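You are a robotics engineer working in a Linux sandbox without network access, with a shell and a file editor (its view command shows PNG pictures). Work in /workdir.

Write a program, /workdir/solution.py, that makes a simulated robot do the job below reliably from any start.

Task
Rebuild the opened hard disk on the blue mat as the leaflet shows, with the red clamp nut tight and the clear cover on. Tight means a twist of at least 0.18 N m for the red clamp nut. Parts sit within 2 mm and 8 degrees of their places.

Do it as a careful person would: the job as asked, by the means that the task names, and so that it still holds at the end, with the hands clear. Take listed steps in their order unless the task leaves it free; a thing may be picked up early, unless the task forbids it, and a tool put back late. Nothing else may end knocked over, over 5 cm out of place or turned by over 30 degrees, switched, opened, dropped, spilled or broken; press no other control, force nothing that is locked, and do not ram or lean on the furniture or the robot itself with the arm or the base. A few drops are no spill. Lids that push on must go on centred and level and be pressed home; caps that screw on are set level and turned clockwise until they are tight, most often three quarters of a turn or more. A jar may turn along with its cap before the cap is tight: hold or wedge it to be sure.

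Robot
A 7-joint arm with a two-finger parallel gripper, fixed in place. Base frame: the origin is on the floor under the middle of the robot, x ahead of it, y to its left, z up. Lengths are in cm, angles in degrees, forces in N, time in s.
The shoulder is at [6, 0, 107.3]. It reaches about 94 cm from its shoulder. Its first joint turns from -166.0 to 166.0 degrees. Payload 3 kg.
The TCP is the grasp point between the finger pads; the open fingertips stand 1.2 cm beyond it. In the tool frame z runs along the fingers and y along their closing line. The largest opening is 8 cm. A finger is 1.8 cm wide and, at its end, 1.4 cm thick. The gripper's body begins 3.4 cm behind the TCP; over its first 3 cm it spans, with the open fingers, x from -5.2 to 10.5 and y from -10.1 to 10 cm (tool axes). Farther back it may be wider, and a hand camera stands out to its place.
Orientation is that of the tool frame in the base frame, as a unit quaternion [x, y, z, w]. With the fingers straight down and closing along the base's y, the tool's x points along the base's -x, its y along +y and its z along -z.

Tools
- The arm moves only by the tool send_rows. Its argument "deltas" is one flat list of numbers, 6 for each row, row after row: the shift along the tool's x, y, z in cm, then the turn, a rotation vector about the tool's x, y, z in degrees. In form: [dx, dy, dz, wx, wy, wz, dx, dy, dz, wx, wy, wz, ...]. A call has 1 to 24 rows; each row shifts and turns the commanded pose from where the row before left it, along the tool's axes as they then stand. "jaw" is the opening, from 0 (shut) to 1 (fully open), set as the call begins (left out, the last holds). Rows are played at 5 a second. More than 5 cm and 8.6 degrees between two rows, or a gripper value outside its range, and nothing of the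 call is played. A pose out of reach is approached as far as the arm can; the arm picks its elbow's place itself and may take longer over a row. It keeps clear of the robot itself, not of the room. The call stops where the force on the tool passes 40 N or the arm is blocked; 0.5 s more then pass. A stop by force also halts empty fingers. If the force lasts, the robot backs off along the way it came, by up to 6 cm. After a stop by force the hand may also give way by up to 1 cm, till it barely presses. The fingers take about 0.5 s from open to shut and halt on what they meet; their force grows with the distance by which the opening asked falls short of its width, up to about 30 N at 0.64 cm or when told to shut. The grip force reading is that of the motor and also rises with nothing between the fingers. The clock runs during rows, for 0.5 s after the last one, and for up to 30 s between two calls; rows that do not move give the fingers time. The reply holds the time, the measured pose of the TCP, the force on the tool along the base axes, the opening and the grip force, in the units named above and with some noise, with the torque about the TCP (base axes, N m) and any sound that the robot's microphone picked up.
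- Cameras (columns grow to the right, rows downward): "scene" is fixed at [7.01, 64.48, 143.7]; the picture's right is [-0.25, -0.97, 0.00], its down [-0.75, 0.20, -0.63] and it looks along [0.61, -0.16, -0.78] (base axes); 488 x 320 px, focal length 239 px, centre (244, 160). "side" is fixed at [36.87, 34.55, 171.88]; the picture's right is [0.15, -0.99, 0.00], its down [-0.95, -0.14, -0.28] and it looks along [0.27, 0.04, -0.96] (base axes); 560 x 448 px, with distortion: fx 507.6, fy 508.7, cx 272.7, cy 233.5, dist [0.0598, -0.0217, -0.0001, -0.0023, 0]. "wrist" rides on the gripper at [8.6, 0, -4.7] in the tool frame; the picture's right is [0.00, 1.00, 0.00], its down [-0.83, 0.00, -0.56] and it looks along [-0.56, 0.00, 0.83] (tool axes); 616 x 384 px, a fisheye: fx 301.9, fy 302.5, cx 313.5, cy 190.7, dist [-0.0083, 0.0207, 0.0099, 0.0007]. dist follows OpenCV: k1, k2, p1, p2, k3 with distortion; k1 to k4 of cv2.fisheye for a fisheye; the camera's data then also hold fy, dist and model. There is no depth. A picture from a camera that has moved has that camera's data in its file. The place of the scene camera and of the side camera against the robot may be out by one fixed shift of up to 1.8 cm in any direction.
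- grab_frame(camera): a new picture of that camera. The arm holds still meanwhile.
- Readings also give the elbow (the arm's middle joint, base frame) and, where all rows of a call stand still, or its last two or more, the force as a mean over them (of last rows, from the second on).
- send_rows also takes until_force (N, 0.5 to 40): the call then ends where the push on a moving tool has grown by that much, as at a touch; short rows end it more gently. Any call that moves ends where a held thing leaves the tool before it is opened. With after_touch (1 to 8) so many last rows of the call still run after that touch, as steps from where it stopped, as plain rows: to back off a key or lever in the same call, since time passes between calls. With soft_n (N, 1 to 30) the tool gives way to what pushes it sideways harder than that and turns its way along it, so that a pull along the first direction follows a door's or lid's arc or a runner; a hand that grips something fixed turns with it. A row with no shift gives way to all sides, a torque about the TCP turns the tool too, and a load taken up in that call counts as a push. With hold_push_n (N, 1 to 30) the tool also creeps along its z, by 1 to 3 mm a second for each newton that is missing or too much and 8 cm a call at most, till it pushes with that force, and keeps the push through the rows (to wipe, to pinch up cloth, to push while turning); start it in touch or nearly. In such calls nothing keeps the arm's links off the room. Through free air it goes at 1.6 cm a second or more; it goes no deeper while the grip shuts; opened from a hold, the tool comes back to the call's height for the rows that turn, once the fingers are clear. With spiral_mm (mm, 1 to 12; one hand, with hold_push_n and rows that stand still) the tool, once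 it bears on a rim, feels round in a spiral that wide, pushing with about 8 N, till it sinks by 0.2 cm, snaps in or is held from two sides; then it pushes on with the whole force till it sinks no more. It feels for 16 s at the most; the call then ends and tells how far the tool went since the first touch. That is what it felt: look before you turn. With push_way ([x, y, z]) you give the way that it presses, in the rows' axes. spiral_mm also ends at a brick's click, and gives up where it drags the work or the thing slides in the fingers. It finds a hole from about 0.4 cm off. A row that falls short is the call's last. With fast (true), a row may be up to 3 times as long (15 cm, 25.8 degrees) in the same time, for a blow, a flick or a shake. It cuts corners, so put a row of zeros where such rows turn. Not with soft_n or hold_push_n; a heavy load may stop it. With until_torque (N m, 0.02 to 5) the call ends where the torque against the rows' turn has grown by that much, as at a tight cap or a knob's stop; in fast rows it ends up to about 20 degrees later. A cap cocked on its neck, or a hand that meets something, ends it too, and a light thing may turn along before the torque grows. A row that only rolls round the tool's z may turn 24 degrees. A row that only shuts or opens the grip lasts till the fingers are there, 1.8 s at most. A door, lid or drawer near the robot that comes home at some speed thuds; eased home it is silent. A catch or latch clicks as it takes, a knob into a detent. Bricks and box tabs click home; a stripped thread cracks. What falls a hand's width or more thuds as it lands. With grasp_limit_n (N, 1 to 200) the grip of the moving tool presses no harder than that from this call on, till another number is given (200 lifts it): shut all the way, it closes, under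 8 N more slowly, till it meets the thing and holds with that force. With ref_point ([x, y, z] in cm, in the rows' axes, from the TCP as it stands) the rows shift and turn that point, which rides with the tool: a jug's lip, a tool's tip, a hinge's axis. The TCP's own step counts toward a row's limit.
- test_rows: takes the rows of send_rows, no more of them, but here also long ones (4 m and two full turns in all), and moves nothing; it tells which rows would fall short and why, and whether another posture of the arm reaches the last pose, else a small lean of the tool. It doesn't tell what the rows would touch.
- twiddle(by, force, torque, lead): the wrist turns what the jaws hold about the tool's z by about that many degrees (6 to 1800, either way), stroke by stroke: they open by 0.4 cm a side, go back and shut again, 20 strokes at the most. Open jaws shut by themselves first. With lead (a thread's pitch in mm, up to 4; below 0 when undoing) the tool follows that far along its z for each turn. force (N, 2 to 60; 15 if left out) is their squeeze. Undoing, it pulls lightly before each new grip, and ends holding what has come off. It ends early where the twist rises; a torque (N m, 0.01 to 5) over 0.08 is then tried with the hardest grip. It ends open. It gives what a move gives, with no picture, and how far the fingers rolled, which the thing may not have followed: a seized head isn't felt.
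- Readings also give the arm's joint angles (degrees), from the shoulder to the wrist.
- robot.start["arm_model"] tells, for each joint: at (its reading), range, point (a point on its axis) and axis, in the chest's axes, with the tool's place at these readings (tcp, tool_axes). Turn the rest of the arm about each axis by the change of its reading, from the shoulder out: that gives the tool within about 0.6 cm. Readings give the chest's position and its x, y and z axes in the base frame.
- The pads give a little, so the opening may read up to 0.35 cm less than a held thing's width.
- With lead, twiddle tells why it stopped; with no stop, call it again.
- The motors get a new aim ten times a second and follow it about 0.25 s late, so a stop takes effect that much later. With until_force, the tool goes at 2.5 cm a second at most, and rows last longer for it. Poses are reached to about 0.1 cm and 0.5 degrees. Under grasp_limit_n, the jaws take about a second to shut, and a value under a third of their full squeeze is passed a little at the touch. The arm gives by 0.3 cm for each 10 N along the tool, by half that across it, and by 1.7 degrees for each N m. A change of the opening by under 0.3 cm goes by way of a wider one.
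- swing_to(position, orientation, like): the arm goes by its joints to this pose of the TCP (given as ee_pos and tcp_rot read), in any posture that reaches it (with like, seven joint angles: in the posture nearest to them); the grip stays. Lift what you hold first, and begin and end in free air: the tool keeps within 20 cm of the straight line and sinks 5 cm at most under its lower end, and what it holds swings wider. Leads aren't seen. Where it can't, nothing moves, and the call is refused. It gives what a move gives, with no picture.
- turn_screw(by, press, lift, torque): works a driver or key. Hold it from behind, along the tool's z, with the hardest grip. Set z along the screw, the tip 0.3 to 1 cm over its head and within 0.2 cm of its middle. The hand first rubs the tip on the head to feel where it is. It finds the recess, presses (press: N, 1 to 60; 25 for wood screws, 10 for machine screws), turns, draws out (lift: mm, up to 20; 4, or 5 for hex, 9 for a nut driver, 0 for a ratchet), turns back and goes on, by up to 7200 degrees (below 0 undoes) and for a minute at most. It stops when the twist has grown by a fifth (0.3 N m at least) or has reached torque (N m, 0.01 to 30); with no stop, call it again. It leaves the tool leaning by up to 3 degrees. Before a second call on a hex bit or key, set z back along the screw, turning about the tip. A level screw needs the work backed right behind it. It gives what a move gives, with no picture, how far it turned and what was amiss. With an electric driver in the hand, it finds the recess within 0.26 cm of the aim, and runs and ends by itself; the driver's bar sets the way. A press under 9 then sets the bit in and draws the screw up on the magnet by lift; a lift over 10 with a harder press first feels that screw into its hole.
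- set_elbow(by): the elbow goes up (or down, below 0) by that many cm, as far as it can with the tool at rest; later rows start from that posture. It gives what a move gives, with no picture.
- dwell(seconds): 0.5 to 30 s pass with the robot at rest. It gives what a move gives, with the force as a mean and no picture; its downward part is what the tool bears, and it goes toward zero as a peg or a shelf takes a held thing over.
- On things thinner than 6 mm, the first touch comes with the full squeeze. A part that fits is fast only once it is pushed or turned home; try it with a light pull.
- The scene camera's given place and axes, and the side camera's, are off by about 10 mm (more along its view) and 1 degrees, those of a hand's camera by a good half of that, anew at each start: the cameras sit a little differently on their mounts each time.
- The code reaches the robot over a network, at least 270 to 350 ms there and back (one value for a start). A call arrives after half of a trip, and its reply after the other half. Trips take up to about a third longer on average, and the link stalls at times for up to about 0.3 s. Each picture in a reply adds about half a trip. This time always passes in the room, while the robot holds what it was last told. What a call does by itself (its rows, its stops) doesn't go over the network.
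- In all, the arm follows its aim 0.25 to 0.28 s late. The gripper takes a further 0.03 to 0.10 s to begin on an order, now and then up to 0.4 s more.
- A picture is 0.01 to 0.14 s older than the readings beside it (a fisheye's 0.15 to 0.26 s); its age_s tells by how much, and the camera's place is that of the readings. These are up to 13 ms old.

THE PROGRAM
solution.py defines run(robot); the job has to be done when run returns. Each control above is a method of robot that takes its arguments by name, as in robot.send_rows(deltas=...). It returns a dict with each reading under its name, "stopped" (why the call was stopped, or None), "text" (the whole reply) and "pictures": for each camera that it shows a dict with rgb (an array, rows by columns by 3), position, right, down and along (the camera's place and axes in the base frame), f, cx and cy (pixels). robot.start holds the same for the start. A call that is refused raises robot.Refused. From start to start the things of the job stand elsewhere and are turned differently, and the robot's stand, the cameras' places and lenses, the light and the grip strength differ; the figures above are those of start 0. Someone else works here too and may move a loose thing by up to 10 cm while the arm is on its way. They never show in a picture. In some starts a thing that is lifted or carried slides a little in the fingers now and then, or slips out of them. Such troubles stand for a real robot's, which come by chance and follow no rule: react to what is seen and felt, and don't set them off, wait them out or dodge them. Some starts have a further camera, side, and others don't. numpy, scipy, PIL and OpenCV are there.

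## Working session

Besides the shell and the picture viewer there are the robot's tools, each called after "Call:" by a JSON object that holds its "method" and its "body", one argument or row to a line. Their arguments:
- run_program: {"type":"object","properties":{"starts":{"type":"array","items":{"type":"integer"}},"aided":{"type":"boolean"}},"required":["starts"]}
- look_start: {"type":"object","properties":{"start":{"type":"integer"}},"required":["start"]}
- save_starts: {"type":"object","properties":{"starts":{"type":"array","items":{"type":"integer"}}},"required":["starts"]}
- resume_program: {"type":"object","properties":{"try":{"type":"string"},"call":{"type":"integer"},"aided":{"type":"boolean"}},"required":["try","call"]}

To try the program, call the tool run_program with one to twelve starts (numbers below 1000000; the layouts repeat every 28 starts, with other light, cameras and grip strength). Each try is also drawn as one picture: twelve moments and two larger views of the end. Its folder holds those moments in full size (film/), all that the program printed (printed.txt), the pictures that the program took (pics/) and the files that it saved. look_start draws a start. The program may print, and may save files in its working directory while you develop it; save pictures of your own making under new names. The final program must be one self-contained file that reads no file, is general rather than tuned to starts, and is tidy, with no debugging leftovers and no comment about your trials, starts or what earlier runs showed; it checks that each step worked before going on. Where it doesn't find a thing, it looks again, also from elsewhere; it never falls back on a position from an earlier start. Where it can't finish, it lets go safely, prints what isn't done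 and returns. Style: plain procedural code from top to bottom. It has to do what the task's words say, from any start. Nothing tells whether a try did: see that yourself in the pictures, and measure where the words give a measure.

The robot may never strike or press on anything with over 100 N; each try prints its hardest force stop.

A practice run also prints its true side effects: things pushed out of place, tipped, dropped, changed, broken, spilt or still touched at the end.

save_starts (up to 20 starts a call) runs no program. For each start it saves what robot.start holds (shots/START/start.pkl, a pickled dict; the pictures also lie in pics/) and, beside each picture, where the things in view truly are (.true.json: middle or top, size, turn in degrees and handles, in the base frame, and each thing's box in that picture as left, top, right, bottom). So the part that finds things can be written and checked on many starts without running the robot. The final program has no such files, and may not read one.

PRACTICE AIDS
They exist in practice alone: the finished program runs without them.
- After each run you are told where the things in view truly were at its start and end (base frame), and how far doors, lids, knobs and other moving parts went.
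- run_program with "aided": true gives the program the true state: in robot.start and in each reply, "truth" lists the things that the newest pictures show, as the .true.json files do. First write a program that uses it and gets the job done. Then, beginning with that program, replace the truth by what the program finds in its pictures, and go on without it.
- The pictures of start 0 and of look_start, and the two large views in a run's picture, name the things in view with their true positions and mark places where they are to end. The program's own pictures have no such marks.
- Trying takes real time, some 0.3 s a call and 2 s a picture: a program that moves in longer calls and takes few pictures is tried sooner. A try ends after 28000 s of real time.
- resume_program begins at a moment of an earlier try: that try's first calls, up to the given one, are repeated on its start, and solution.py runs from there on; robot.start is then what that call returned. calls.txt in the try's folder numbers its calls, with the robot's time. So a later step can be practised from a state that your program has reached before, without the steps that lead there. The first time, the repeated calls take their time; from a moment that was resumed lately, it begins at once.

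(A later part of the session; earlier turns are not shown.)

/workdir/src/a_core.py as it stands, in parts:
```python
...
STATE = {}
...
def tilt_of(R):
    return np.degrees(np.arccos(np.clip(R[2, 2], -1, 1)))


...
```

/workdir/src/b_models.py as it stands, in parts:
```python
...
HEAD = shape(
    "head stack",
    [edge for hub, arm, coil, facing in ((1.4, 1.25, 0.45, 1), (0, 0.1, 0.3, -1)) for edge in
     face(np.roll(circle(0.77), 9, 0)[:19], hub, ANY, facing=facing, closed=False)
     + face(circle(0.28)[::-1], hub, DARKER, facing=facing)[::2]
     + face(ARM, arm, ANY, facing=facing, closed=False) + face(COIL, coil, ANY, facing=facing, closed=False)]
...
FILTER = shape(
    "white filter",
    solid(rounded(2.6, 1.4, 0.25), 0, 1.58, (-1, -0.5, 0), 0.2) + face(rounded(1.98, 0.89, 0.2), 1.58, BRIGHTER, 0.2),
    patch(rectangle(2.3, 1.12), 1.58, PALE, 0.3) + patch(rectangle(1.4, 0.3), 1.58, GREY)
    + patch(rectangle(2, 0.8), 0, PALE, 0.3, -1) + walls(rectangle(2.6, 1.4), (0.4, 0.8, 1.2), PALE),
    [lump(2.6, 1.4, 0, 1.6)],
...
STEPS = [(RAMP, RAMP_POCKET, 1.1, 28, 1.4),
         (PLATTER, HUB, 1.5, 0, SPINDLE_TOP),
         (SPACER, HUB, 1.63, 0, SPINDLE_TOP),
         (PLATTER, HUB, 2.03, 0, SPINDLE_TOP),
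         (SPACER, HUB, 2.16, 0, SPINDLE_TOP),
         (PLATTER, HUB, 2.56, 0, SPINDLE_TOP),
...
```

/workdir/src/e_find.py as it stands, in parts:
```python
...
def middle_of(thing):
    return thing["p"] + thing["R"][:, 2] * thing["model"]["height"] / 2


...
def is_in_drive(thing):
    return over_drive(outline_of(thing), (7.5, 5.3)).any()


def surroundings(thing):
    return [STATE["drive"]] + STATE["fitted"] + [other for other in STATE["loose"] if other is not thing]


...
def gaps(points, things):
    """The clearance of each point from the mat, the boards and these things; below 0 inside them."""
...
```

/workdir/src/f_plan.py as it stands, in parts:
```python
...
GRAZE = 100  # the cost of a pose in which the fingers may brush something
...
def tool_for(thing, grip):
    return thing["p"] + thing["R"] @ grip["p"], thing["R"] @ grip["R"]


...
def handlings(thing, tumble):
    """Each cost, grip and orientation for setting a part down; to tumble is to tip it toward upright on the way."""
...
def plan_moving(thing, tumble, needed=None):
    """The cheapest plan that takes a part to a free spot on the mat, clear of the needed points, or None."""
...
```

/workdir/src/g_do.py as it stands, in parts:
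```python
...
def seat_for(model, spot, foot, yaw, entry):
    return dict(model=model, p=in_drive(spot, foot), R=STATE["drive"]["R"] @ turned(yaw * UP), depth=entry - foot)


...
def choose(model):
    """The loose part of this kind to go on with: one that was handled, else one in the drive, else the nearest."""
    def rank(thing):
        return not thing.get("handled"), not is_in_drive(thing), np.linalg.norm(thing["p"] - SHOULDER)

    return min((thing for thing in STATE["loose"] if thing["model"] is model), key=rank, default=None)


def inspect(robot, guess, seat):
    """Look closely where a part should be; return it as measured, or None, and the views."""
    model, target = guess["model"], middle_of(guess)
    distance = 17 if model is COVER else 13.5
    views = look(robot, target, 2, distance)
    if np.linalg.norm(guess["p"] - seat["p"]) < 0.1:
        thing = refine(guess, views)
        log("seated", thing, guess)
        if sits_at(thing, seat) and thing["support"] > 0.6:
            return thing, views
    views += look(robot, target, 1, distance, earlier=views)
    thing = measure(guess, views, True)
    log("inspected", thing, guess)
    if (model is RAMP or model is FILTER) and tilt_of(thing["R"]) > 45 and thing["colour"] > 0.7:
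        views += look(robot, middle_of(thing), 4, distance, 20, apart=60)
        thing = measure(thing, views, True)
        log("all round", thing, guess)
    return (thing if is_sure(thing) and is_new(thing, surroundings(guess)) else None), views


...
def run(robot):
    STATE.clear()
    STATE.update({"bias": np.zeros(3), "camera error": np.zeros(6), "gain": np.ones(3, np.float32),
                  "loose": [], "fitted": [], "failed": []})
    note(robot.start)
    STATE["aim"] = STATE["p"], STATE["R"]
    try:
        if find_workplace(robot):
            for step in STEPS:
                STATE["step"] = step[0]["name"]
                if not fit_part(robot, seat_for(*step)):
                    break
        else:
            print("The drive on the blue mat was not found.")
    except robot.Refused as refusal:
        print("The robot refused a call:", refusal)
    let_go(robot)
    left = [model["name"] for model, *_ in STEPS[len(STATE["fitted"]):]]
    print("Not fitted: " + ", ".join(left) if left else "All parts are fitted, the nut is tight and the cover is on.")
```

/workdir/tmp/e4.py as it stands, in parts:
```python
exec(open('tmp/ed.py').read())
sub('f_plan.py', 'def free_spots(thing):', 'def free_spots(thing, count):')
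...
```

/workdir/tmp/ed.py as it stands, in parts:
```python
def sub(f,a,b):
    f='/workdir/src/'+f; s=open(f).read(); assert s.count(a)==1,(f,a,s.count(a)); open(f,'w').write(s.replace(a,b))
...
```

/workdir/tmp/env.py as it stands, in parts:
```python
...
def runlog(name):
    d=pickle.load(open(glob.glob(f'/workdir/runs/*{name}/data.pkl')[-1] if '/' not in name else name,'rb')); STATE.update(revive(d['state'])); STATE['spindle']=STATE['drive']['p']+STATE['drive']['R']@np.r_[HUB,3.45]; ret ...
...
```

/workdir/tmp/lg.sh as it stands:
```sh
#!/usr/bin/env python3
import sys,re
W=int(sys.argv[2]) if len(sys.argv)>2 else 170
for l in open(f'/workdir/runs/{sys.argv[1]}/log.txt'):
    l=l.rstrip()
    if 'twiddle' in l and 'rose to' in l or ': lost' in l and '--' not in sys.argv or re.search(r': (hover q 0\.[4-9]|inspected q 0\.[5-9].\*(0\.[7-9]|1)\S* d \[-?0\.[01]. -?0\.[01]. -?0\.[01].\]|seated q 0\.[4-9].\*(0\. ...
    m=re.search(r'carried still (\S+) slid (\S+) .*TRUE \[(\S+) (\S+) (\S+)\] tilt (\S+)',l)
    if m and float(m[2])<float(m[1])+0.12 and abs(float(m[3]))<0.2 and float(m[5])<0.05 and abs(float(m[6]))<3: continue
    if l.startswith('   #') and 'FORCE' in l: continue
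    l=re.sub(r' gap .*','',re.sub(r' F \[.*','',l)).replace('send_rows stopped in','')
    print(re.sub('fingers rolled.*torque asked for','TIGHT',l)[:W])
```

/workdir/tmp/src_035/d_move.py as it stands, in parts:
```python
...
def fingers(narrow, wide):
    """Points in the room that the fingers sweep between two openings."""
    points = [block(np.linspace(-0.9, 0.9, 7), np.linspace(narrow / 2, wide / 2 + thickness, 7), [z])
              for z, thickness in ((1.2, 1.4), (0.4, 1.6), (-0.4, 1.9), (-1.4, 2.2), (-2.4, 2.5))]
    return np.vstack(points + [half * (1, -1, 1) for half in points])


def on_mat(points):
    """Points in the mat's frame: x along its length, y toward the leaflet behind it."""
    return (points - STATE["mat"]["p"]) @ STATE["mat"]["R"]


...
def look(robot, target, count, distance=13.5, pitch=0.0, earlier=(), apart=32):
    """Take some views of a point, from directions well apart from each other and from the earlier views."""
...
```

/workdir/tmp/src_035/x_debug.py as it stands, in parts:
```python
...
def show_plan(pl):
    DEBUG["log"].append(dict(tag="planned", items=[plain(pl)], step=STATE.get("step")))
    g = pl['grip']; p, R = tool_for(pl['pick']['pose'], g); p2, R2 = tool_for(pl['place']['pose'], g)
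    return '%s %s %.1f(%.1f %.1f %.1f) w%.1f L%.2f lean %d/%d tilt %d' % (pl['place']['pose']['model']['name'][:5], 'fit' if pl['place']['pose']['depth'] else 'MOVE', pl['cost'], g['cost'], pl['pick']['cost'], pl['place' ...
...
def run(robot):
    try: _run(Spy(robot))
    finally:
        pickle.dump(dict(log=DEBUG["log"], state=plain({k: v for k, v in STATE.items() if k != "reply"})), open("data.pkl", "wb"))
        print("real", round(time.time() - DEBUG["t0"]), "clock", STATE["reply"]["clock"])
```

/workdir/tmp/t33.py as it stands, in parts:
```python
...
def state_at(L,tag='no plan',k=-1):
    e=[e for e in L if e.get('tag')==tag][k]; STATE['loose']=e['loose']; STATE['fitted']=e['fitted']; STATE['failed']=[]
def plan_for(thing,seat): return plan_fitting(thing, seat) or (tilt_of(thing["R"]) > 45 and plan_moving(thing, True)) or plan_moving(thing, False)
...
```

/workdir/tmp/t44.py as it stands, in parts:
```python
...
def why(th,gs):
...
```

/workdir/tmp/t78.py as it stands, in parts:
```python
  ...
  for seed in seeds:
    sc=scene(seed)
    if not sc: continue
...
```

```bash
cd /workdir; cat > tmp/t81.py <<'E'
exec(open('/workdir/tmp/t44.py').read().split("\nif __name__")[0])
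L=runlog('035_start285'); state_at(L,'plan',-1); th=choose(FILTER); D=STATE['drive']
print('filter in drive',(middle_of(th)-D['p'])@D['R'],(D['R'].T@th['R']).round(2))
for k in range(5):
    t0=time.time(); pl=plan_for(th,seat_for(*STEPS[10])); p,R=tool_for(pl['pick']['pose'],pl['grip']); STATE['failed'].append((p,R))
    print(show_plan(pl),'room %.2f'%gaps(p+fingers(pl['grip']['width'],pl['pick']['opening'])@R.T,surroundings(th)).min(),(p-D['p'])@D['R'],(R[:,1]@D['R']).round(2),'%.0fs'%(time.time()-t0))
L=runlog('035_start287'); state_at(L,'plan',-1); th=choose(HEAD); print(th['R'],on_mat(th['p']))
H=handlings(th,True); print(len(H)); why(th,[g for c,g,R in H])
t0=time.time(); pl=plan_for(th,seat_for(*STEPS[8])); print(show_plan(pl),time.time()-t0)
E
python3 tmp/t81.py; python3 tmp/lg.sh 035_start285 160 | tail -22
```

```text
filter in drive [1.34 2.02 1.87] [[-0.68  0.74  0.  ]
 [ 0.74  0.68  0.  ]
 [-0.    0.   -1.  ]]
white MOVE 108.9(2.1 106.7 0.1) w2.6 L0.00 lean 10/10 tilt 179 room -0.32 [0.97 1.68 3.4 ] [-0.68  0.74 -0.  ] 14s
white MOVE 111.9(2.1 109.7 0.1) w2.6 L0.00 lean 10/10 tilt 179 room -0.32 [0.97 1.68 3.4 ] [-0.68  0.74 -0.  ] 14s
white MOVE 114.9(2.1 112.7 0.1) w2.6 L0.00 lean 10/10 tilt 179 room -0.32 [0.97 1.68 3.4 ] [-0.68  0.74 -0.  ] 14s
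white MOVE 115.2(9.8 105.5 0.0) w2.5 L0.00 lean 0/0 tilt 179 room -0.23 [1.82 1.87 2.67] [-0.3  -0.95 -0.  ] 14s
white MOVE 117.9(2.1 115.7 0.1) w2.6 L0.00 lean 10/10 tilt 179 room -0.32 [0.97 1.68 3.4 ] [-0.68  0.74 -0.  ] 14s
[[ 0.33 -0.05 -0.94]
 [-0.93  0.16 -0.33]
 [ 0.16  0.99  0.01]] [ -1.63 -12.35   0.71]
53
Counter({"['fing', 'board']": 30, "['body', 'fing', 'board']": 20, "['fing']": 3})
head  MOVE 0.8(0.4 0.4 0.0) w1.4 L0.00 lean 9/0 tilt 89 2.406742572784424
1323 #596 p208 white fi: inspected q 0.75*1.00 TRUE [0.0 0.0 0.1] z 77.1 tilt 180/180 d [0.00 0.01 -0.00] r [0 -0 -0]
1340 #604 p212 white fi: all round q 0.74*1.00 TRUE [0.0 0.0 0.1] z 77.1 tilt 180/180 d [0.00 0.01 -0.01] r [0 -0 -0]
1340 #604 p212 white fi: plan white MOVE 119.4(3.3 116.1 0.0) w2.6 L0.00 lean 4/5 tilt 179
1369 #614 p216 white fi: inspected q 0.87*1.00 TRUE [0.0 0.0 0.1] z 77.1 tilt 180/180 d [-0.00 -0.02 -0.02] r [-0 0 0]
1385 #622 p220 white fi: all round q 0.74*1.00 TRUE [0.0 0.0 0.1] z 77.1 tilt 180/180 d [-0.01 -0.01 0.01] r [-0 0 0]
1385 #622 p220 white fi: plan white MOVE 123.0(2.1 120.8 0.1) w2.6 L0.00 lean 10/10 tilt 179
1416 #632 p224 white fi: inspected q 0.84*1.00 TRUE [0.0 0.0 0.1] z 77.1 tilt 180/180 d [-0.00 0.00 -0.02] r [-0 0 0]
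1432 #640 p228 white fi: all round q 0.74*1.00 TRUE [0.0 0.0 0.1] z 77.1 tilt 180/180 d [-0.00 0.00 -0.01] r [-0 -0 0]
1432 #640 p228 white fi: plan white MOVE 124.7(3.3 121.4 0.0) w2.6 L0.00 lean 5/5 tilt 179
1461 #650 p232 white fi: inspected q 0.81*1.00 TRUE [0.0 0.0 0.1] z 77.1 tilt 180/180 d [0.01 -0.01 0.02] r [0 0 -1]
1478 #658 p236 white fi: all round q 0.73*1.00 TRUE [0.0 0.0 0.1] z 77.1 tilt 180/180 d [0.01 0.00 0.00] r [-0 0 -0]
1478 #658 p236 white fi: plan white MOVE 128.2(2.1 126.0 0.1) w2.6 L0.00 lean 10/10 tilt 179
1506 #668 p240 white fi: inspected q 0.83*1.00 TRUE [0.0 0.0 0.1] z 77.1 tilt 180/180 d [-0.00 -0.00 -0.03] r [0 -0 -1]
1523 #676 p244 white fi: all round q 0.73*1.00 TRUE [0.0 0.0 0.1] z 77.1 tilt 180/180 d [-0.01 -0.00 -0.00] r [0 0 -0]
1523 #676 p244 white fi: plan white MOVE 129.9(3.3 126.6 0.0) w2.6 L0.00 lean 4/5 tilt 179
   #679  row 3: the force on the tool passed its limit at 40 N (the readings are from after the stop) at [63.67, 38.29, 79.28]
1552 #686 p248 white fi: inspected q 0.81*1.00 TRUE [0.0 0.0 0.1] z 77.1 tilt 180/180 d [0.01 0.00 -0.00] r [0 0 0] stops so far: 1, the hardest at 40 N
1568 #694 p252 white fi: all round q 0.75*1.00 TRUE [0.0 0.0 0.1] z 77.1 tilt 180/180 d [-0.00 0.00 -0.01] r [0 0 -0] stops so far: 1, the hardest at 40 N
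1568 #694 p252 white fi: plan white MOVE 132.6(3.8 128.7 0.1) w2.6 L0.00 lean 19/20 tilt 179 stops so far: 1, the hardest at 40 N
1598 #704 p256 white fi: inspected q 0.85*1.00 TRUE [0.0 0.0 0.1] z 77.1 tilt 180/180 d [-0.01 -0.01 -0.01] r [-0 -0 -0] stops so far: 1, the hardest at 40 N
1614 #712 p260 white fi: all round q 0.72*1.00 TRUE [0.0 0.0 0.1] z 77.1 tilt 180/180 d [-0.00 -0.01 0.03] r [-0 -0 0] stops so far: 1, the hardest at 40 N
1614 #712 p260 white fi: plan white MOVE 132.8(5.0 127.5 0.4) w2.6 L0.00 lean 15/15 tilt 179 stops so far: 1, the hardest at 40 N
```

```bash
cd /workdir; python3 - <<'E'
exec(open('tmp/ed.py').read())
sub('g_do.py','''    views = look(robot, target, 2, distance)
''','''    views = look(robot, target, 2, distance)
    if not views:
        return None, views
''')
sub('g_do.py','''    except robot.Refused as refusal:
        print("The robot refused a call:", refusal)
''','''    except Exception as error:
        print("The work was broken off:", repr(error))
''')
E
cat > src/x_askew.py <<'E'

import os, traceback
NUMBER = int(os.getcwd().split("start")[-1].split("/")[0]) if "start" in os.getcwd() else os.getpid()
RNG = np.random.default_rng(NUMBER)
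TODO = {"orange ramp": 2, "head stack": 2, "white filter": 2}
_plan_fitting, _handlings = plan_fitting, handlings
def plan_fitting(thing, seat):
    global handlings
    n = thing["model"]["name"]
    if TODO.get(n) and tilt_of(thing["R"]) < 5 and not is_in_drive(thing):
        TODO[n] -= 1
        for _ in range(6):
            all_ = [h for h in _handlings(thing, False) if h[1]["give"]]
            w = RNG.choice(sorted({h[1]["width"] for h in all_})); lo = RNG.choice([0, 20, 36])
            chosen = [h for h in all_ if h[1]["width"] == w and tilt_of(-h[1]["R"]) >= lo]
            handlings = lambda thing, tumble: chosen
            plan = plan_moving(thing, False); handlings = _handlings
            if plan and plan["cost"] < GRAZE: return plan
    return _plan_fitting(thing, seat)
E
sed -i 's/^    try: _run(Spy(robot))$/    try: _run(Spy(robot))/' src/x_debug.py
export OMP_NUM_THREADS=1 OPENBLAS_NUM_THREADS=1; sed -i 's/sc=scene(seed)/sc=scene(seed,seed<1000)/' tmp/t78.py; (timeout 400 python3 tmp/t78.py 1000 1200 > tmp/mc1.txt &  timeout 400 python3 tmp/t78.py 1200 1400 > tmp/mc2.txt; wait); cat tmp/mc1.txt tmp/mc2.txt | wc -l; cat tmp/mc1.txt tmp/mc2.txt | grep -E "BAD|aside|move"; ./build.sh "src/x_debug.py src/x_askew.py"
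```

```text
400
ok  1001 L11 head stack [-23 19] r82 rel yaw -140 ['move 9 w2.4', 'fit 2'] 2s
ok  1008 L13 orange ramp [30 14] r84 rel yaw 125 ['aside clear cover', 'fit 16'] 4s
ok  1012 L2 orange ramp [-23 19] r77 rel yaw -160 ['move 5 w1.0', 'fit 2'] 1s
ok  1017 L12 head stack [20 18] r76 rel yaw -179 ['move 3 w1.6', 'fit 2'] 1s
BAD 1021 L22 head stack [-26 19] r89 rel yaw -19 ['no plan'] 8s
ok  1037 L14 head stack [-4 13] r80 rel yaw -68 ['move 13 w7.3', 'fit 2'] 4s
ok  1040 L3 orange ramp [17 8] r73 rel yaw -143 ['move 1 w1.4', 'fit 2'] 1s
ok  1049 L16 head stack [15 14] r81 rel yaw 121 ['move 3 w7.3', 'fit 2'] 2s
ok  1060 L19 orange ramp [-26 17] r74 rel yaw 105 ['move 0 w1.4', 'fit 2'] 1s
ok  1085 L4 head stack [14 19] r84 rel yaw -85 ['move 15 w7.3', 'fit 2'] 2s
ok  1088 L19 orange ramp [-29 14] r73 rel yaw 59 ['move 2 w1.4', 'fit 2'] 1s
ok  1089 L22 head stack [-7 14] r80 rel yaw 82 ['move 4 w1.6', 'fit 2'] 1s
ok  1090 L27 white filter [-24 19] r86 rel yaw -172 ['move 8 w1.4', 'fit 5'] 3s
ok  1101 L24 head stack [10 7] r69 rel yaw -139 ['move 3 w1.6', 'fit 2'] 1s
ok  1121 L24 head stack [11 18] r81 rel yaw 130 ['move 3 w7.3', 'fit 2'] 1s
ok  1122 L5 white filter [15 19] r86 rel yaw -175 ['aside clear cover', 'fit 13'] 4s
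ok  1129 L7 head stack [2 17] r88 rel yaw -41 ['move 16 w1.6', 'fit 2'] 2s
ok  1164 L25 orange ramp [7 14] r85 rel yaw 42 ['move 9 w1.4', 'fit 2'] 2s
ok  1173 L24 head stack [-17 17] r73 rel yaw 126 ['move 1 w1.6', 'fit 2'] 1s
ok  1177 L9 head stack [25 -2] r82 rel yaw -72 ['move 4 w7.3', 'fit 2'] 1s
ok  1192 L19 orange ramp [-14 18] r75 rel yaw -91 ['move 0 w1.4', 'fit 2'] 1s
ok  1194 L16 white filter [-10 18] r80 rel yaw 41 ['move 9 w2.5', 'fit 5'] 3s
ok  1197 L17 head stack [10 18] r77 rel yaw 86 ['move 2 w7.3', 'fit 2'] 1s
ok  1198 L4 white filter [17 18] r84 rel yaw -140 ['move 16 w2.5', 'fit 5'] 4s
ok  1205 L19 head stack [-24 16] r74 rel yaw 32 ['move 0 w1.6', 'fit 2'] 0s
ok  1206 L25 white filter [24 5] r84 rel yaw -19 ['move 9 w1.4', 'fit 5'] 4s
ok  1208 L15 orange ramp [15 18] r82 rel yaw -36 ['move 10 w1.6', 'fit 2'] 2s
ok  1209 L14 head stack [-17 18] r85 rel yaw 35 ['move 6 w1.6', 'fit 2'] 1s
ok  1216 L25 orange ramp [27 8] r87 rel yaw 39 ['move 22 w1.7', 'fit 2'] 2s
ok  1240 L3 orange ramp [28 3] r72 rel yaw 54 ['move 7 w1.0', 'fit 2'] 2s
ok  1248 L15 orange ramp [7 16] r77 rel yaw -70 ['move 0 w1.4', 'fit 2'] 1s
ok  1257 L19 head stack [-24 15] r72 rel yaw -102 ['move 2 w7.3', 'fit 2'] 1s
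ok  1261 L5 head stack [14 19] r86 rel yaw -64 ['aside clear cover', 'move 16 w7.3', 'fit 2'] 7s
ok  1272 L2 orange ramp [30 15] r84 rel yaw 62 ['move 8 w1.4', 'fit 2'] 1s
ok  1274 L24 white filter [8 17] r79 rel yaw 157 ['move 5 w1.4', 'fit 5'] 3s
ok  1276 L26 orange ramp [-12 15] r78 rel yaw 124 ['move 0 w1.4', 'fit 2'] 1s
ok  1277 L2 head stack [17 17] r80 rel yaw -38 ['move 3 w7.3', 'fit 2'] 1s
ok  1282 L14 white filter [30 8] r86 rel yaw -96 ['aside clear cover', 'fit 11'] 4s
ok  1290 L4 white filter [23 17] r85 rel yaw -24 ['move 5 w1.4', 'fit 5'] 3s
ok  1296 L10 orange ramp [1 -7] r63 rel yaw 175 ['move 0 w1.4', 'fit 2'] 1s
ok  1301 L19 head stack [-23 15] r73 rel yaw -111 ['move 2 w7.3', 'fit 2'] 1s
ok  1317 L4 head stack [28 1] r73 rel yaw -61 ['move 10 w3.5', 'fit 2'] 4s
ok  1344 L17 orange ramp [7 19] r77 rel yaw -33 ['move 9 w1.6', 'fit 2'] 2s
ok  1345 L10 head stack [-8 -5] r65 rel yaw -86 ['move 3 w1.6', 'fit 2'] 2s
ok  1348 L5 orange ramp [-8 15] r77 rel yaw 116 ['move 0 w1.4', 'fit 2'] 1s
ok  1349 L10 head stack [-2 -4] r66 rel yaw 87 ['move 3 w7.3', 'fit 2'] 1s
ok  1352 L8 orange ramp [30 18] r82 rel yaw 134 ['move 6 w1.4', 'fit 2'] 1s
BAD 1358 L25 white filter [-26 19] r86 rel yaw -154 ['no plan'] 3s
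ok  1362 L27 white filter [24 14] r89 rel yaw -152 ['aside clear cover', 'move 23 w2.5', 'fit 5'] 7s
ok  1381 L27 head stack [7 13] r82 rel yaw 99 ['move 17 w3.5', 'fit 2'] 4s
ok  1385 L13 head stack [21 16] r83 rel yaw -41 ['aside clear cover', 'move 4 w1.6', 'fit 2'] 5s
1653 solution.py
```

Call:
{"method": "run_program", "body": {
  "starts": [330,331,334,336,338,343,348,353],
  "aided": true
}}

```text
start 330: the program ran to its end; ended at 1150 s after 569 calls; force stops 0; side effects: none; picture: runs/038_start330/film.png
truly, at the start (base frame, cm): platter middle [44.6, 70.0, 77.3], turned -46.0 degrees; spacer ring middle [45.5, 53.6, 77.2], turned -61.0 degrees; platter middle [37.8, 63.4, 77.3], turned -46.0 degrees; spacer ring middle [40.4, 50.7, 77.2], turned -61.0 degrees; platter middle [31.0, 56.8, 77.3], turned -46.0 degrees; orange head ramp middle [54.9, 64.9, 75.9], turned -119.0 degrees; silver magnet yoke middle [59.4, 27.5, 77.1], turned -47.0 degrees; head stack middle [61.3, 13.5, 75.9], turned 118.0 degrees; blue magnet yoke middle [62.3, 24.4, 76.9], turned -47.0 degrees; white air filter middle [48.8, 40.2, 76.0], turned 98.0 degrees; clear service cover middle [77.0, 32.4, 77.3], turned -136.0 degrees; red clamp nut middle [35.3, 47.8, 77.4], turned -61.0 degrees; ring board middle [40.4, 50.7, 76.2], turned -61.0 degrees; platter board middle [37.8, 63.4, 76.4], turned -46.0 degrees; parts board middle [63.3, 23.2, 76.4], turned -47.0 degrees
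truly, at the end (base frame, cm): platter middle [55.8, 50.6, 77.8], turned -79.0 degrees; spacer ring middle [55.8, 50.6, 77.6], turned -87.0 degrees; platter middle [55.8, 50.6, 77.3], turned -52.0 degrees; spacer ring middle [55.8, 50.6, 77.0], turned -72.0 degrees; platter middle [55.8, 50.5, 76.8], turned -65.0 degrees; orange head ramp middle [53.9, 47.0, 77.0], turned -17.0 degrees; silver magnet yoke middle [60.5, 45.0, 76.8], turned -17.0 degrees; head stack middle [57.7, 45.9, 77.3], turned -16.0 degrees; blue magnet yoke middle [60.4, 45.0, 77.4], turned -17.0 degrees; white air filter middle [62.9, 47.8, 77.1], turned 135.0 degrees; clear service cover middle [57.6, 48.4, 79.0], turned 135.0 degrees; red clamp nut middle [55.8, 50.6, 78.3], turned -124.0 degrees; ring board middle [40.4, 50.7, 76.2], turned -61.0 degrees; platter board middle [37.8, 63.4, 76.4], turned -46.0 degrees; leaflet middle [80.8, 68.9, 88.3], turned -38.0 degrees; parts board middle [63.3, 23.2, 76.4], turned -47.0 degrees
All parts are fitted, the nut is tight and the cover is on.
real 1866 clock 1150.0

start 331: the program ran to its end; ended at 1128 s after 547 calls; force stops 0; side effects: none; picture: runs/038_start331/film.png
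truly, at the start (base frame, cm): platter middle [53.0, 57.5, 77.3], turned -43.0 degrees; spacer ring middle [59.0, 50.5, 77.2], turned -45.0 degrees; platter middle [46.6, 50.6, 77.3], turned -43.0 degrees; spacer ring middle [54.8, 46.3, 77.2], turned -45.0 degrees; platter middle [40.2, 43.6, 77.3], turned -43.0 degrees; orange head ramp middle [60.0, 31.4, 75.9], turned 105.0 degrees; silver magnet yoke middle [69.2, 17.6, 77.1], turned -17.0 degrees; head stack middle [68.1, 34.5, 77.1], turned 118.0 degrees; blue magnet yoke middle [73.2, 16.4, 76.9], turned -17.0 degrees; white air filter middle [63.7, 48.4, 76.0], turned 45.0 degrees; clear service cover middle [85.7, 28.8, 77.3], turned -49.0 degrees; red clamp nut middle [50.6, 42.2, 77.4], turned -45.0 degrees; purple cache battery middle [30.1, 56.9, 77.3], turned -57.0 degrees; black fan middle [24.4, 62.6, 78.2], turned -35.0 degrees; thumb nut middle [12.4, 72.5, 76.2], turned -45.0 degrees; orange boot stick middle [37.7, 66.1, 78.2], turned -45.0 degrees
truly, at the end (base frame, cm): platter middle [66.4, 39.9, 77.8], turned -180.0 degrees; spacer ring middle [66.4, 39.9, 77.6], turned 117.0 degrees; platter middle [66.4, 40.0, 77.3], turned -48.0 degrees; spacer ring middle [66.4, 40.0, 77.0], turned -57.0 degrees; platter middle [66.4, 39.9, 76.8], turned -53.0 degrees; orange head ramp middle [64.5, 36.4, 77.0], turned -18.0 degrees; silver magnet yoke middle [71.1, 34.4, 76.8], turned -18.0 degrees; head stack middle [68.3, 35.2, 77.3], turned -17.0 degrees; blue magnet yoke middle [71.1, 34.4, 77.4], turned -17.0 degrees; white air filter middle [73.5, 37.2, 77.1], turned 135.0 degrees; clear service cover middle [68.2, 37.8, 79.0], turned -45.0 degrees; red clamp nut middle [66.4, 40.0,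 78.3], turned -114.0 degrees; ring board middle [54.8, 46.3, 76.2], turned -45.0 degrees; parts board middle [74.8, 16.0, 76.4], turned -17.0 degrees; platter board middle [46.6, 50.6, 76.4], turned -43.0 degrees; leaflet middle [92.0, 56.1, 88.3], turned -43.0 degrees
All parts are fitted, the nut is tight and the cover is on.
real 1796 clock 1127.3

start 334: the program ran to its end; ended at 1146 s after 534 calls; force stops 0; side effects: none; picture: runs/038_start334/film.png
truly, at the start (base frame, cm): platter middle [54.1, 50.6, 77.3], turned -46.0 degrees; spacer ring middle [56.8, 38.0, 77.2], turned -41.0 degrees; platter middle [47.3, 44.0, 77.3], turned -46.0 degrees; spacer ring middle [52.9, 33.6, 77.2], turned -41.0 degrees; platter middle [40.5, 37.4, 77.3], turned -46.0 degrees; orange head ramp middle [70.9, 19.2, 75.9], turned -45.0 degrees; silver magnet yoke middle [69.6, 10.3, 77.1], turned -47.0 degrees; head stack middle [60.8, 11.6, 75.9], turned 45.0 degrees; blue magnet yoke middle [72.5, 7.2, 76.9], turned -47.0 degrees; white air filter middle [77.7, 34.5, 76.0], turned 6.0 degrees; clear service cover middle [86.8, 22.3, 77.3], turned 144.0 degrees; red clamp nut middle [49.0, 29.2, 77.4], turned -41.0 degrees; purple cache battery middle [30.1, 49.9, 77.3], turned -57.0 degrees; platter board middle [47.3, 44.0, 76.4], turned -46.0 degrees; ring board middle [52.9, 33.6, 76.2], turned -41.0 degrees; black fan middle [24.4, 55.5, 78.2], turned -35.0 degrees
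truly, at the end (base frame, cm): platter middle [66.4, 32.9, 77.8], turned 88.0 degrees; spacer ring middle [66.4, 32.9, 77.6], turned 56.0 degrees; platter middle [66.4, 32.9, 77.3], turned -48.0 degrees; spacer ring middle [66.4, 32.9, 77.0], turned -47.0 degrees; platter middle [66.4, 32.9, 76.8], turned -47.0 degrees; orange head ramp middle [64.5, 29.3, 77.0], turned -17.0 degrees; silver magnet yoke middle [71.1, 27.3, 76.8], turned -18.0 degrees; head stack middle [68.3, 28.2, 77.3], turned -18.0 degrees; blue magnet yoke middle [71.1, 27.3, 77.4], turned 163.0 degrees; white air filter middle [73.6, 30.1, 77.1], turned 135.0 degrees; clear service cover middle [68.2, 30.8, 79.0], turned 135.0 degrees; red clamp nut middle [66.4, 32.9, 78.3], turned -86.0 degrees; ring board middle [52.9, 33.6, 76.2], turned -41.0 degrees; platter board middle [47.3, 44.0, 76.4], turned -46.0 degrees; parts board middle [73.6, 6.1, 76.4], turned -47.0 degrees; leaflet middle [89.7, 54.9, 88.3], turned -47.0 degrees
All parts are fitted, the nut is tight and the cover is on.
real 1943 clock 1145.6

start 336: the program ran to its end; ended at 1108 s after 539 calls; force stops 0; side effects: none; picture: runs/038_start336/film.png
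truly, at the start (base frame, cm): platter middle [46.3, 65.2, 77.3], turned -43.0 degrees; spacer ring middle [59.2, 60.3, 77.2], turned -56.0 degrees; platter middle [39.8, 58.3, 77.3], turned -43.0 degrees; spacer ring middle [54.3, 57.1, 77.2], turned -56.0 degrees; platter middle [33.3, 51.4, 77.3], turned -43.0 degrees; orange head ramp middle [60.1, 34.9, 75.9], turned -79.0 degrees; silver magnet yoke middle [63.5, 24.5, 77.1], turned -47.0 degrees; head stack middle [54.0, 32.2, 75.9], turned -15.0 degrees; blue magnet yoke middle [66.3, 21.4, 76.9], turned -47.0 degrees; white air filter middle [74.1, 40.0, 76.0], turned -91.0 degrees; clear service cover middle [81.5, 32.6, 77.3], turned -129.0 degrees; red clamp nut middle [49.4, 53.8, 77.4], turned -56.0 degrees; parts board middle [67.4, 20.2, 76.4], turned -47.0 degrees
truly, at the end (base frame, cm): platter middle [59.3, 47.0, 77.8], turned 52.0 degrees; spacer ring middle [59.3, 47.0, 77.6], turned 94.0 degrees; platter middle [59.4, 47.0, 77.3], turned -63.0 degrees; spacer ring middle [59.3, 47.0, 77.0], turned -67.0 degrees; platter middle [59.3, 47.0, 76.8], turned -59.0 degrees; orange head ramp middle [57.4, 43.6, 77.1], turned -17.0 degrees; silver magnet yoke middle [64.0, 41.5, 76.8], turned -16.0 degrees; head stack middle [61.3, 42.3, 77.3], turned -20.0 degrees; blue magnet yoke middle [64.0, 41.4, 77.4], turned -17.0 degrees; white air filter middle [66.5, 44.2, 77.1], turned -45.0 degrees; clear service cover middle [61.2, 44.9, 79.0], turned -45.0 degrees; red clamp nut middle [59.3, 47.0, 78.3], turned -119.0 degrees; ring board middle [54.3, 57.1, 76.2], turned -56.0 degrees; parts board middle [67.4, 20.2, 76.4], turned -47.0 degrees; leaflet middle [85.5, 63.9, 88.3], turned -41.0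 degrees; platter board middle [39.8, 58.3, 76.4], turned -43.0 degrees
All parts are fitted, the nut is tight and the cover is on.
real 1833 clock 1108.2

start 338: the program ran to its end; ended at 1165 s after 535 calls; force stops 0; side effects: none; picture: runs/038_start338/film.png
truly, at the start (base frame, cm): platter middle [43.7, 54.7, 77.3], turned -45.0 degrees; spacer ring middle [49.8, 44.1, 77.2], turned -57.0 degrees; platter middle [37.0, 48.0, 77.3], turned -45.0 degrees; spacer ring middle [44.9, 40.9, 77.2], turned -57.0 degrees; platter middle [30.3, 41.3, 77.3], turned -45.0 degrees; orange head ramp middle [65.8, 25.3, 75.9], turned 23.0 degrees; silver magnet yoke middle [57.3, 17.5, 77.1], turned -44.0 degrees; head stack middle [54.8, 9.4, 75.9], turned 140.0 degrees; blue magnet yoke middle [60.3, 14.6, 76.9], turned -44.0 degrees; white air filter middle [58.8, 47.7, 76.0], turned -80.0 degrees; clear service cover middle [78.3, 16.2, 77.3], turned 147.0 degrees; red clamp nut middle [40.0, 37.7, 77.4], turned -57.0 degrees; black fan middle [13.8, 59.0, 78.2], turned -35.0 degrees; purple cache battery middle [19.4, 53.4, 77.3], turned -57.0 degrees; thumb nut middle [1.8, 68.9, 76.2], turned -45.0 degrees; orange boot stick middle [27.1, 62.6, 78.2], turned -45.0 degrees
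truly, at the end (base frame, cm): platter middle [55.8, 36.4, 77.8], turned 169.0 degrees; spacer ring middle [55.8, 36.4, 77.6], turned 133.0 degrees; platter middle [55.8, 36.4, 77.3], turned -54.0 degrees; spacer ring middle [55.8, 36.4, 77.0], turned -66.0 degrees; platter middle [55.8, 36.4, 76.8], turned -57.0 degrees; orange head ramp middle [53.9, 32.8, 77.0], turned -18.0 degrees; silver magnet yoke middle [60.5, 30.8, 76.8], turned -17.0 degrees; head stack middle [57.7, 31.7, 77.3], turned -17.0 degrees; blue magnet yoke middle [60.5, 30.9, 77.4], turned -16.0 degrees; white air filter middle [63.0, 33.6, 77.1], turned 135.0 degrees; clear service cover middle [57.6, 34.2, 79.0], turned 135.0 degrees; red clamp nut middle [55.8, 36.4, 78.3], turned -104.0 degrees; ring board middle [44.9, 40.9, 76.2], turned -57.0 degrees; parts board middle [61.5, 13.5, 76.4], turned -44.0 degrees; platter board middle [37.0, 48.0, 76.4], turned -45.0 degrees; leaflet middle [84.5, 50.2, 88.3], turned -51.0 degrees
All parts are fitted, the nut is tight and the cover is on.
real 1827 clock 1164.9

start 343: the program ran to its end; ended at 1071 s after 525 calls; force stops 0; side effects: none; picture: runs/038_start343/film.png
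truly, at the start (base frame, cm): platter middle [6.6, 78.9, 77.3], turned 3.0 degrees; spacer ring middle [17.2, 69.9, 77.2], turned 16.0 degrees; platter middle [7.1, 69.5, 77.3], turned 3.0 degrees; spacer ring middle [18.8, 64.2, 77.2], turned 16.0 degrees; platter middle [7.7, 60.0, 77.3], turned 3.0 degrees; orange head ramp middle [36.1, 59.9, 75.9], turned 63.0 degrees; silver magnet yoke middle [46.7, 56.9, 77.1], turned 3.0 degrees; head stack middle [59.3, 55.3, 76.5], turned -125.0 degrees; blue magnet yoke middle [50.9, 57.1, 76.9], turned 3.0 degrees; white air filter middle [29.4, 61.7, 76.0], turned 41.0 degrees; clear service cover middle [52.7, 71.2, 77.3], turned -174.0 degrees; red clamp nut middle [20.4, 58.6, 77.4], turned 16.0 degrees; black fan middle [-17.0, 56.5, 78.2], turned 10.0 degrees; purple cache battery middle [-9.0, 56.5, 77.3], turned -12.0 degrees; thumb nut middle [-32.5, 55.0, 76.2], turned 0.0 degrees; orange boot stick middle [-10.1, 68.4, 78.2], turned 0.0 degrees
truly, at the end (base frame, cm): platter middle [28.7, 70.2, 77.8], turned -146.0 degrees; spacer ring middle [28.7, 70.2, 77.6], turned -76.0 degrees; platter middle [28.7, 70.2, 77.3], turned 6.0 degrees; spacer ring middle [28.7, 70.2, 77.0], turned 8.0 degrees; platter middle [28.7, 70.2, 76.8], turned 7.0 degrees; orange head ramp middle [29.9, 66.3, 77.0], turned 29.0 degrees; silver magnet yoke middle [36.0, 69.6, 76.8], turned 28.0 degrees; head stack middle [33.4, 68.2, 77.3], turned 29.0 degrees; blue magnet yoke middle [36.0, 69.6, 77.4], turned -152.0 degrees; white air filter middle [35.7, 73.3, 77.1], turned 180.0 degrees; clear service cover middle [31.6, 70.0, 79.0], turned 180.0 degrees; red clamp nut middle [28.7, 70.2, 78.3], turned -43.0 degrees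; ring board middle [18.8, 64.2, 76.2], turned 16.0 degrees; platter board middle [7.1, 69.5, 76.4], turned 3.0 degrees; leaflet middle [29.0, 100.0, 88.3], turned -2.0 degrees; parts board middle [52.5, 57.2, 76.4], turned 3.0 degrees
All parts are fitted, the nut is tight and the cover is on.
real 1642 clock 1071.0

start 348: the program ran to its end; ended at 1026 s after 493 calls; force stops 0; side effects: none; picture: runs/038_start348/film.png
truly, at the start (base frame, cm): platter middle [29.8, 69.1, 77.3], turned -46.0 degrees; spacer ring middle [34.2, 61.1, 77.2], turned -45.0 degrees; platter middle [23.0, 62.5, 77.3], turned -46.0 degrees; spacer ring middle [30.1, 56.9, 77.2], turned -45.0 degrees; platter middle [16.2, 55.9, 77.3], turned -46.0 degrees; orange head ramp middle [31.7, 44.2, 75.9], turned -36.0 degrees; silver magnet yoke middle [45.7, 28.5, 77.1], turned -45.0 degrees; head stack middle [41.9, 23.5, 75.9], turned 136.0 degrees; blue magnet yoke middle [48.7, 25.5, 76.9], turned -45.0 degrees; white air filter middle [69.1, 39.9, 76.0], turned -84.0 degrees; clear service cover middle [59.6, 36.7, 77.3], turned 132.0 degrees; red clamp nut middle [25.9, 52.8, 77.4], turned -45.0 degrees; parts board middle [49.9, 24.4, 76.4], turned -45.0 degrees; brass chip shield middle [68.7, 11.2, 76.9], turned -45.0 degrees; green bridge board middle [72.3, 14.7, 77.0], turned -45.0 degrees; parts board middle [73.7, 16.1, 76.1], turned -45.0 degrees
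truly, at the end (base frame, cm): platter middle [41.6, 50.5, 77.8], turned -78.0 degrees; spacer ring middle [41.6, 50.5, 77.6], turned -66.0 degrees; platter middle [41.7, 50.5, 77.3], turned -72.0 degrees; spacer ring middle [41.6, 50.5, 77.0], turned -58.0 degrees; platter middle [41.7, 50.6, 76.8], turned -76.0 degrees; orange head ramp middle [39.7, 47.0, 77.0], turned -17.0 degrees; silver magnet yoke middle [46.4, 45.0, 76.8], turned -17.0 degrees; head stack middle [43.6, 45.9, 77.3], turned -18.0 degrees; blue magnet yoke middle [46.3, 45.0, 77.4], turned -17.0 degrees; white air filter middle [48.8, 47.8, 77.1], turned -45.0 degrees; clear service cover middle [43.5, 48.4, 79.0], turned 135.0 degrees; red clamp nut middle [41.6, 50.6, 78.3], turned -134.0 degrees; ring board middle [30.1, 56.9, 76.2], turned -45.0 degrees; parts board middle [50.9, 25.0, 76.4], turned -52.0 degrees; platter board middle [23.0, 62.5, 76.4], turned -46.0 degrees; leaflet middle [72.6, 63.0, 88.3], turned -45.0 degrees
All parts are fitted, the nut is tight and the cover is on.
real 1549 clock 1026.3

start 353: the program ran to its end; ended at 1078 s after 519 calls; force stops 0; side effects: none; picture: runs/038_start353/film.png
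truly, at the start (base frame, cm): platter middle [42.0, 60.5, 77.3], turned -46.0 degrees; spacer ring middle [44.7, 49.2, 77.2], turned -36.0 degrees; platter middle [35.2, 53.9, 77.3], turned -46.0 degrees; spacer ring middle [41.2, 44.5, 77.2], turned -36.0 degrees; platter middle [28.3, 47.3, 77.3], turned -46.0 degrees; orange head ramp middle [65.1, 30.0, 75.9], turned 146.0 degrees; silver magnet yoke middle [57.4, 21.0, 77.1], turned -52.0 degrees; head stack middle [44.8, 22.7, 75.9], turned -153.0 degrees; blue magnet yoke middle [60.0, 17.7, 76.9], turned -52.0 degrees; white air filter middle [62.6, 45.5, 76.0], turned 29.0 degrees; clear service cover middle [79.6, 23.6, 77.3], turned 81.0 degrees; red clamp nut middle [37.7, 39.7, 77.4], turned -36.0 degrees; ring board middle [41.2, 44.5, 76.2], turned -36.0 degrees; platter board middle [35.2, 53.9, 76.4], turned -46.0 degrees; purple cache battery middle [15.9, 56.9, 77.3], turned -57.0 degrees; orange boot stick middle [23.5, 66.1, 78.2], turned -45.0 degrees
truly, at the end (base frame, cm): platter middle [52.2, 40.0, 77.8], turned -49.0 degrees; spacer ring middle [52.3, 40.0, 77.6], turned -55.0 degrees; platter middle [52.3, 40.0, 77.3], turned -57.0 degrees; spacer ring middle [52.3, 39.9, 77.0], turned -48.0 degrees; platter middle [52.3, 40.0, 76.8], turned -61.0 degrees; orange head ramp middle [50.4, 36.4, 77.0], turned -17.0 degrees; silver magnet yoke middle [56.9, 34.4, 76.8], turned -17.0 degrees; head stack middle [54.2, 35.2, 77.3], turned -16.0 degrees; blue magnet yoke middle [57.0, 34.4, 77.4], turned -17.0 degrees; white air filter middle [59.4, 37.2, 77.1], turned -45.0 degrees; clear service cover middle [54.1, 37.9, 79.0], turned 135.0 degrees; red clamp nut middle [52.3, 40.0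, 78.3], turned -78.0 degrees; ring board middle [41.2, 44.5, 76.2], turned -36.0 degrees; parts board middle [61.0, 16.4, 76.4], turned -52.0 degrees; platter board middle [35.2, 53.9, 76.4], turned -46.0 degrees; leaflet middle [68.9, 64.0, 88.3], turned -46.0 degrees
All parts are fitted, the nut is tight and the cover is on.
real 1642 clock 1077.4
```

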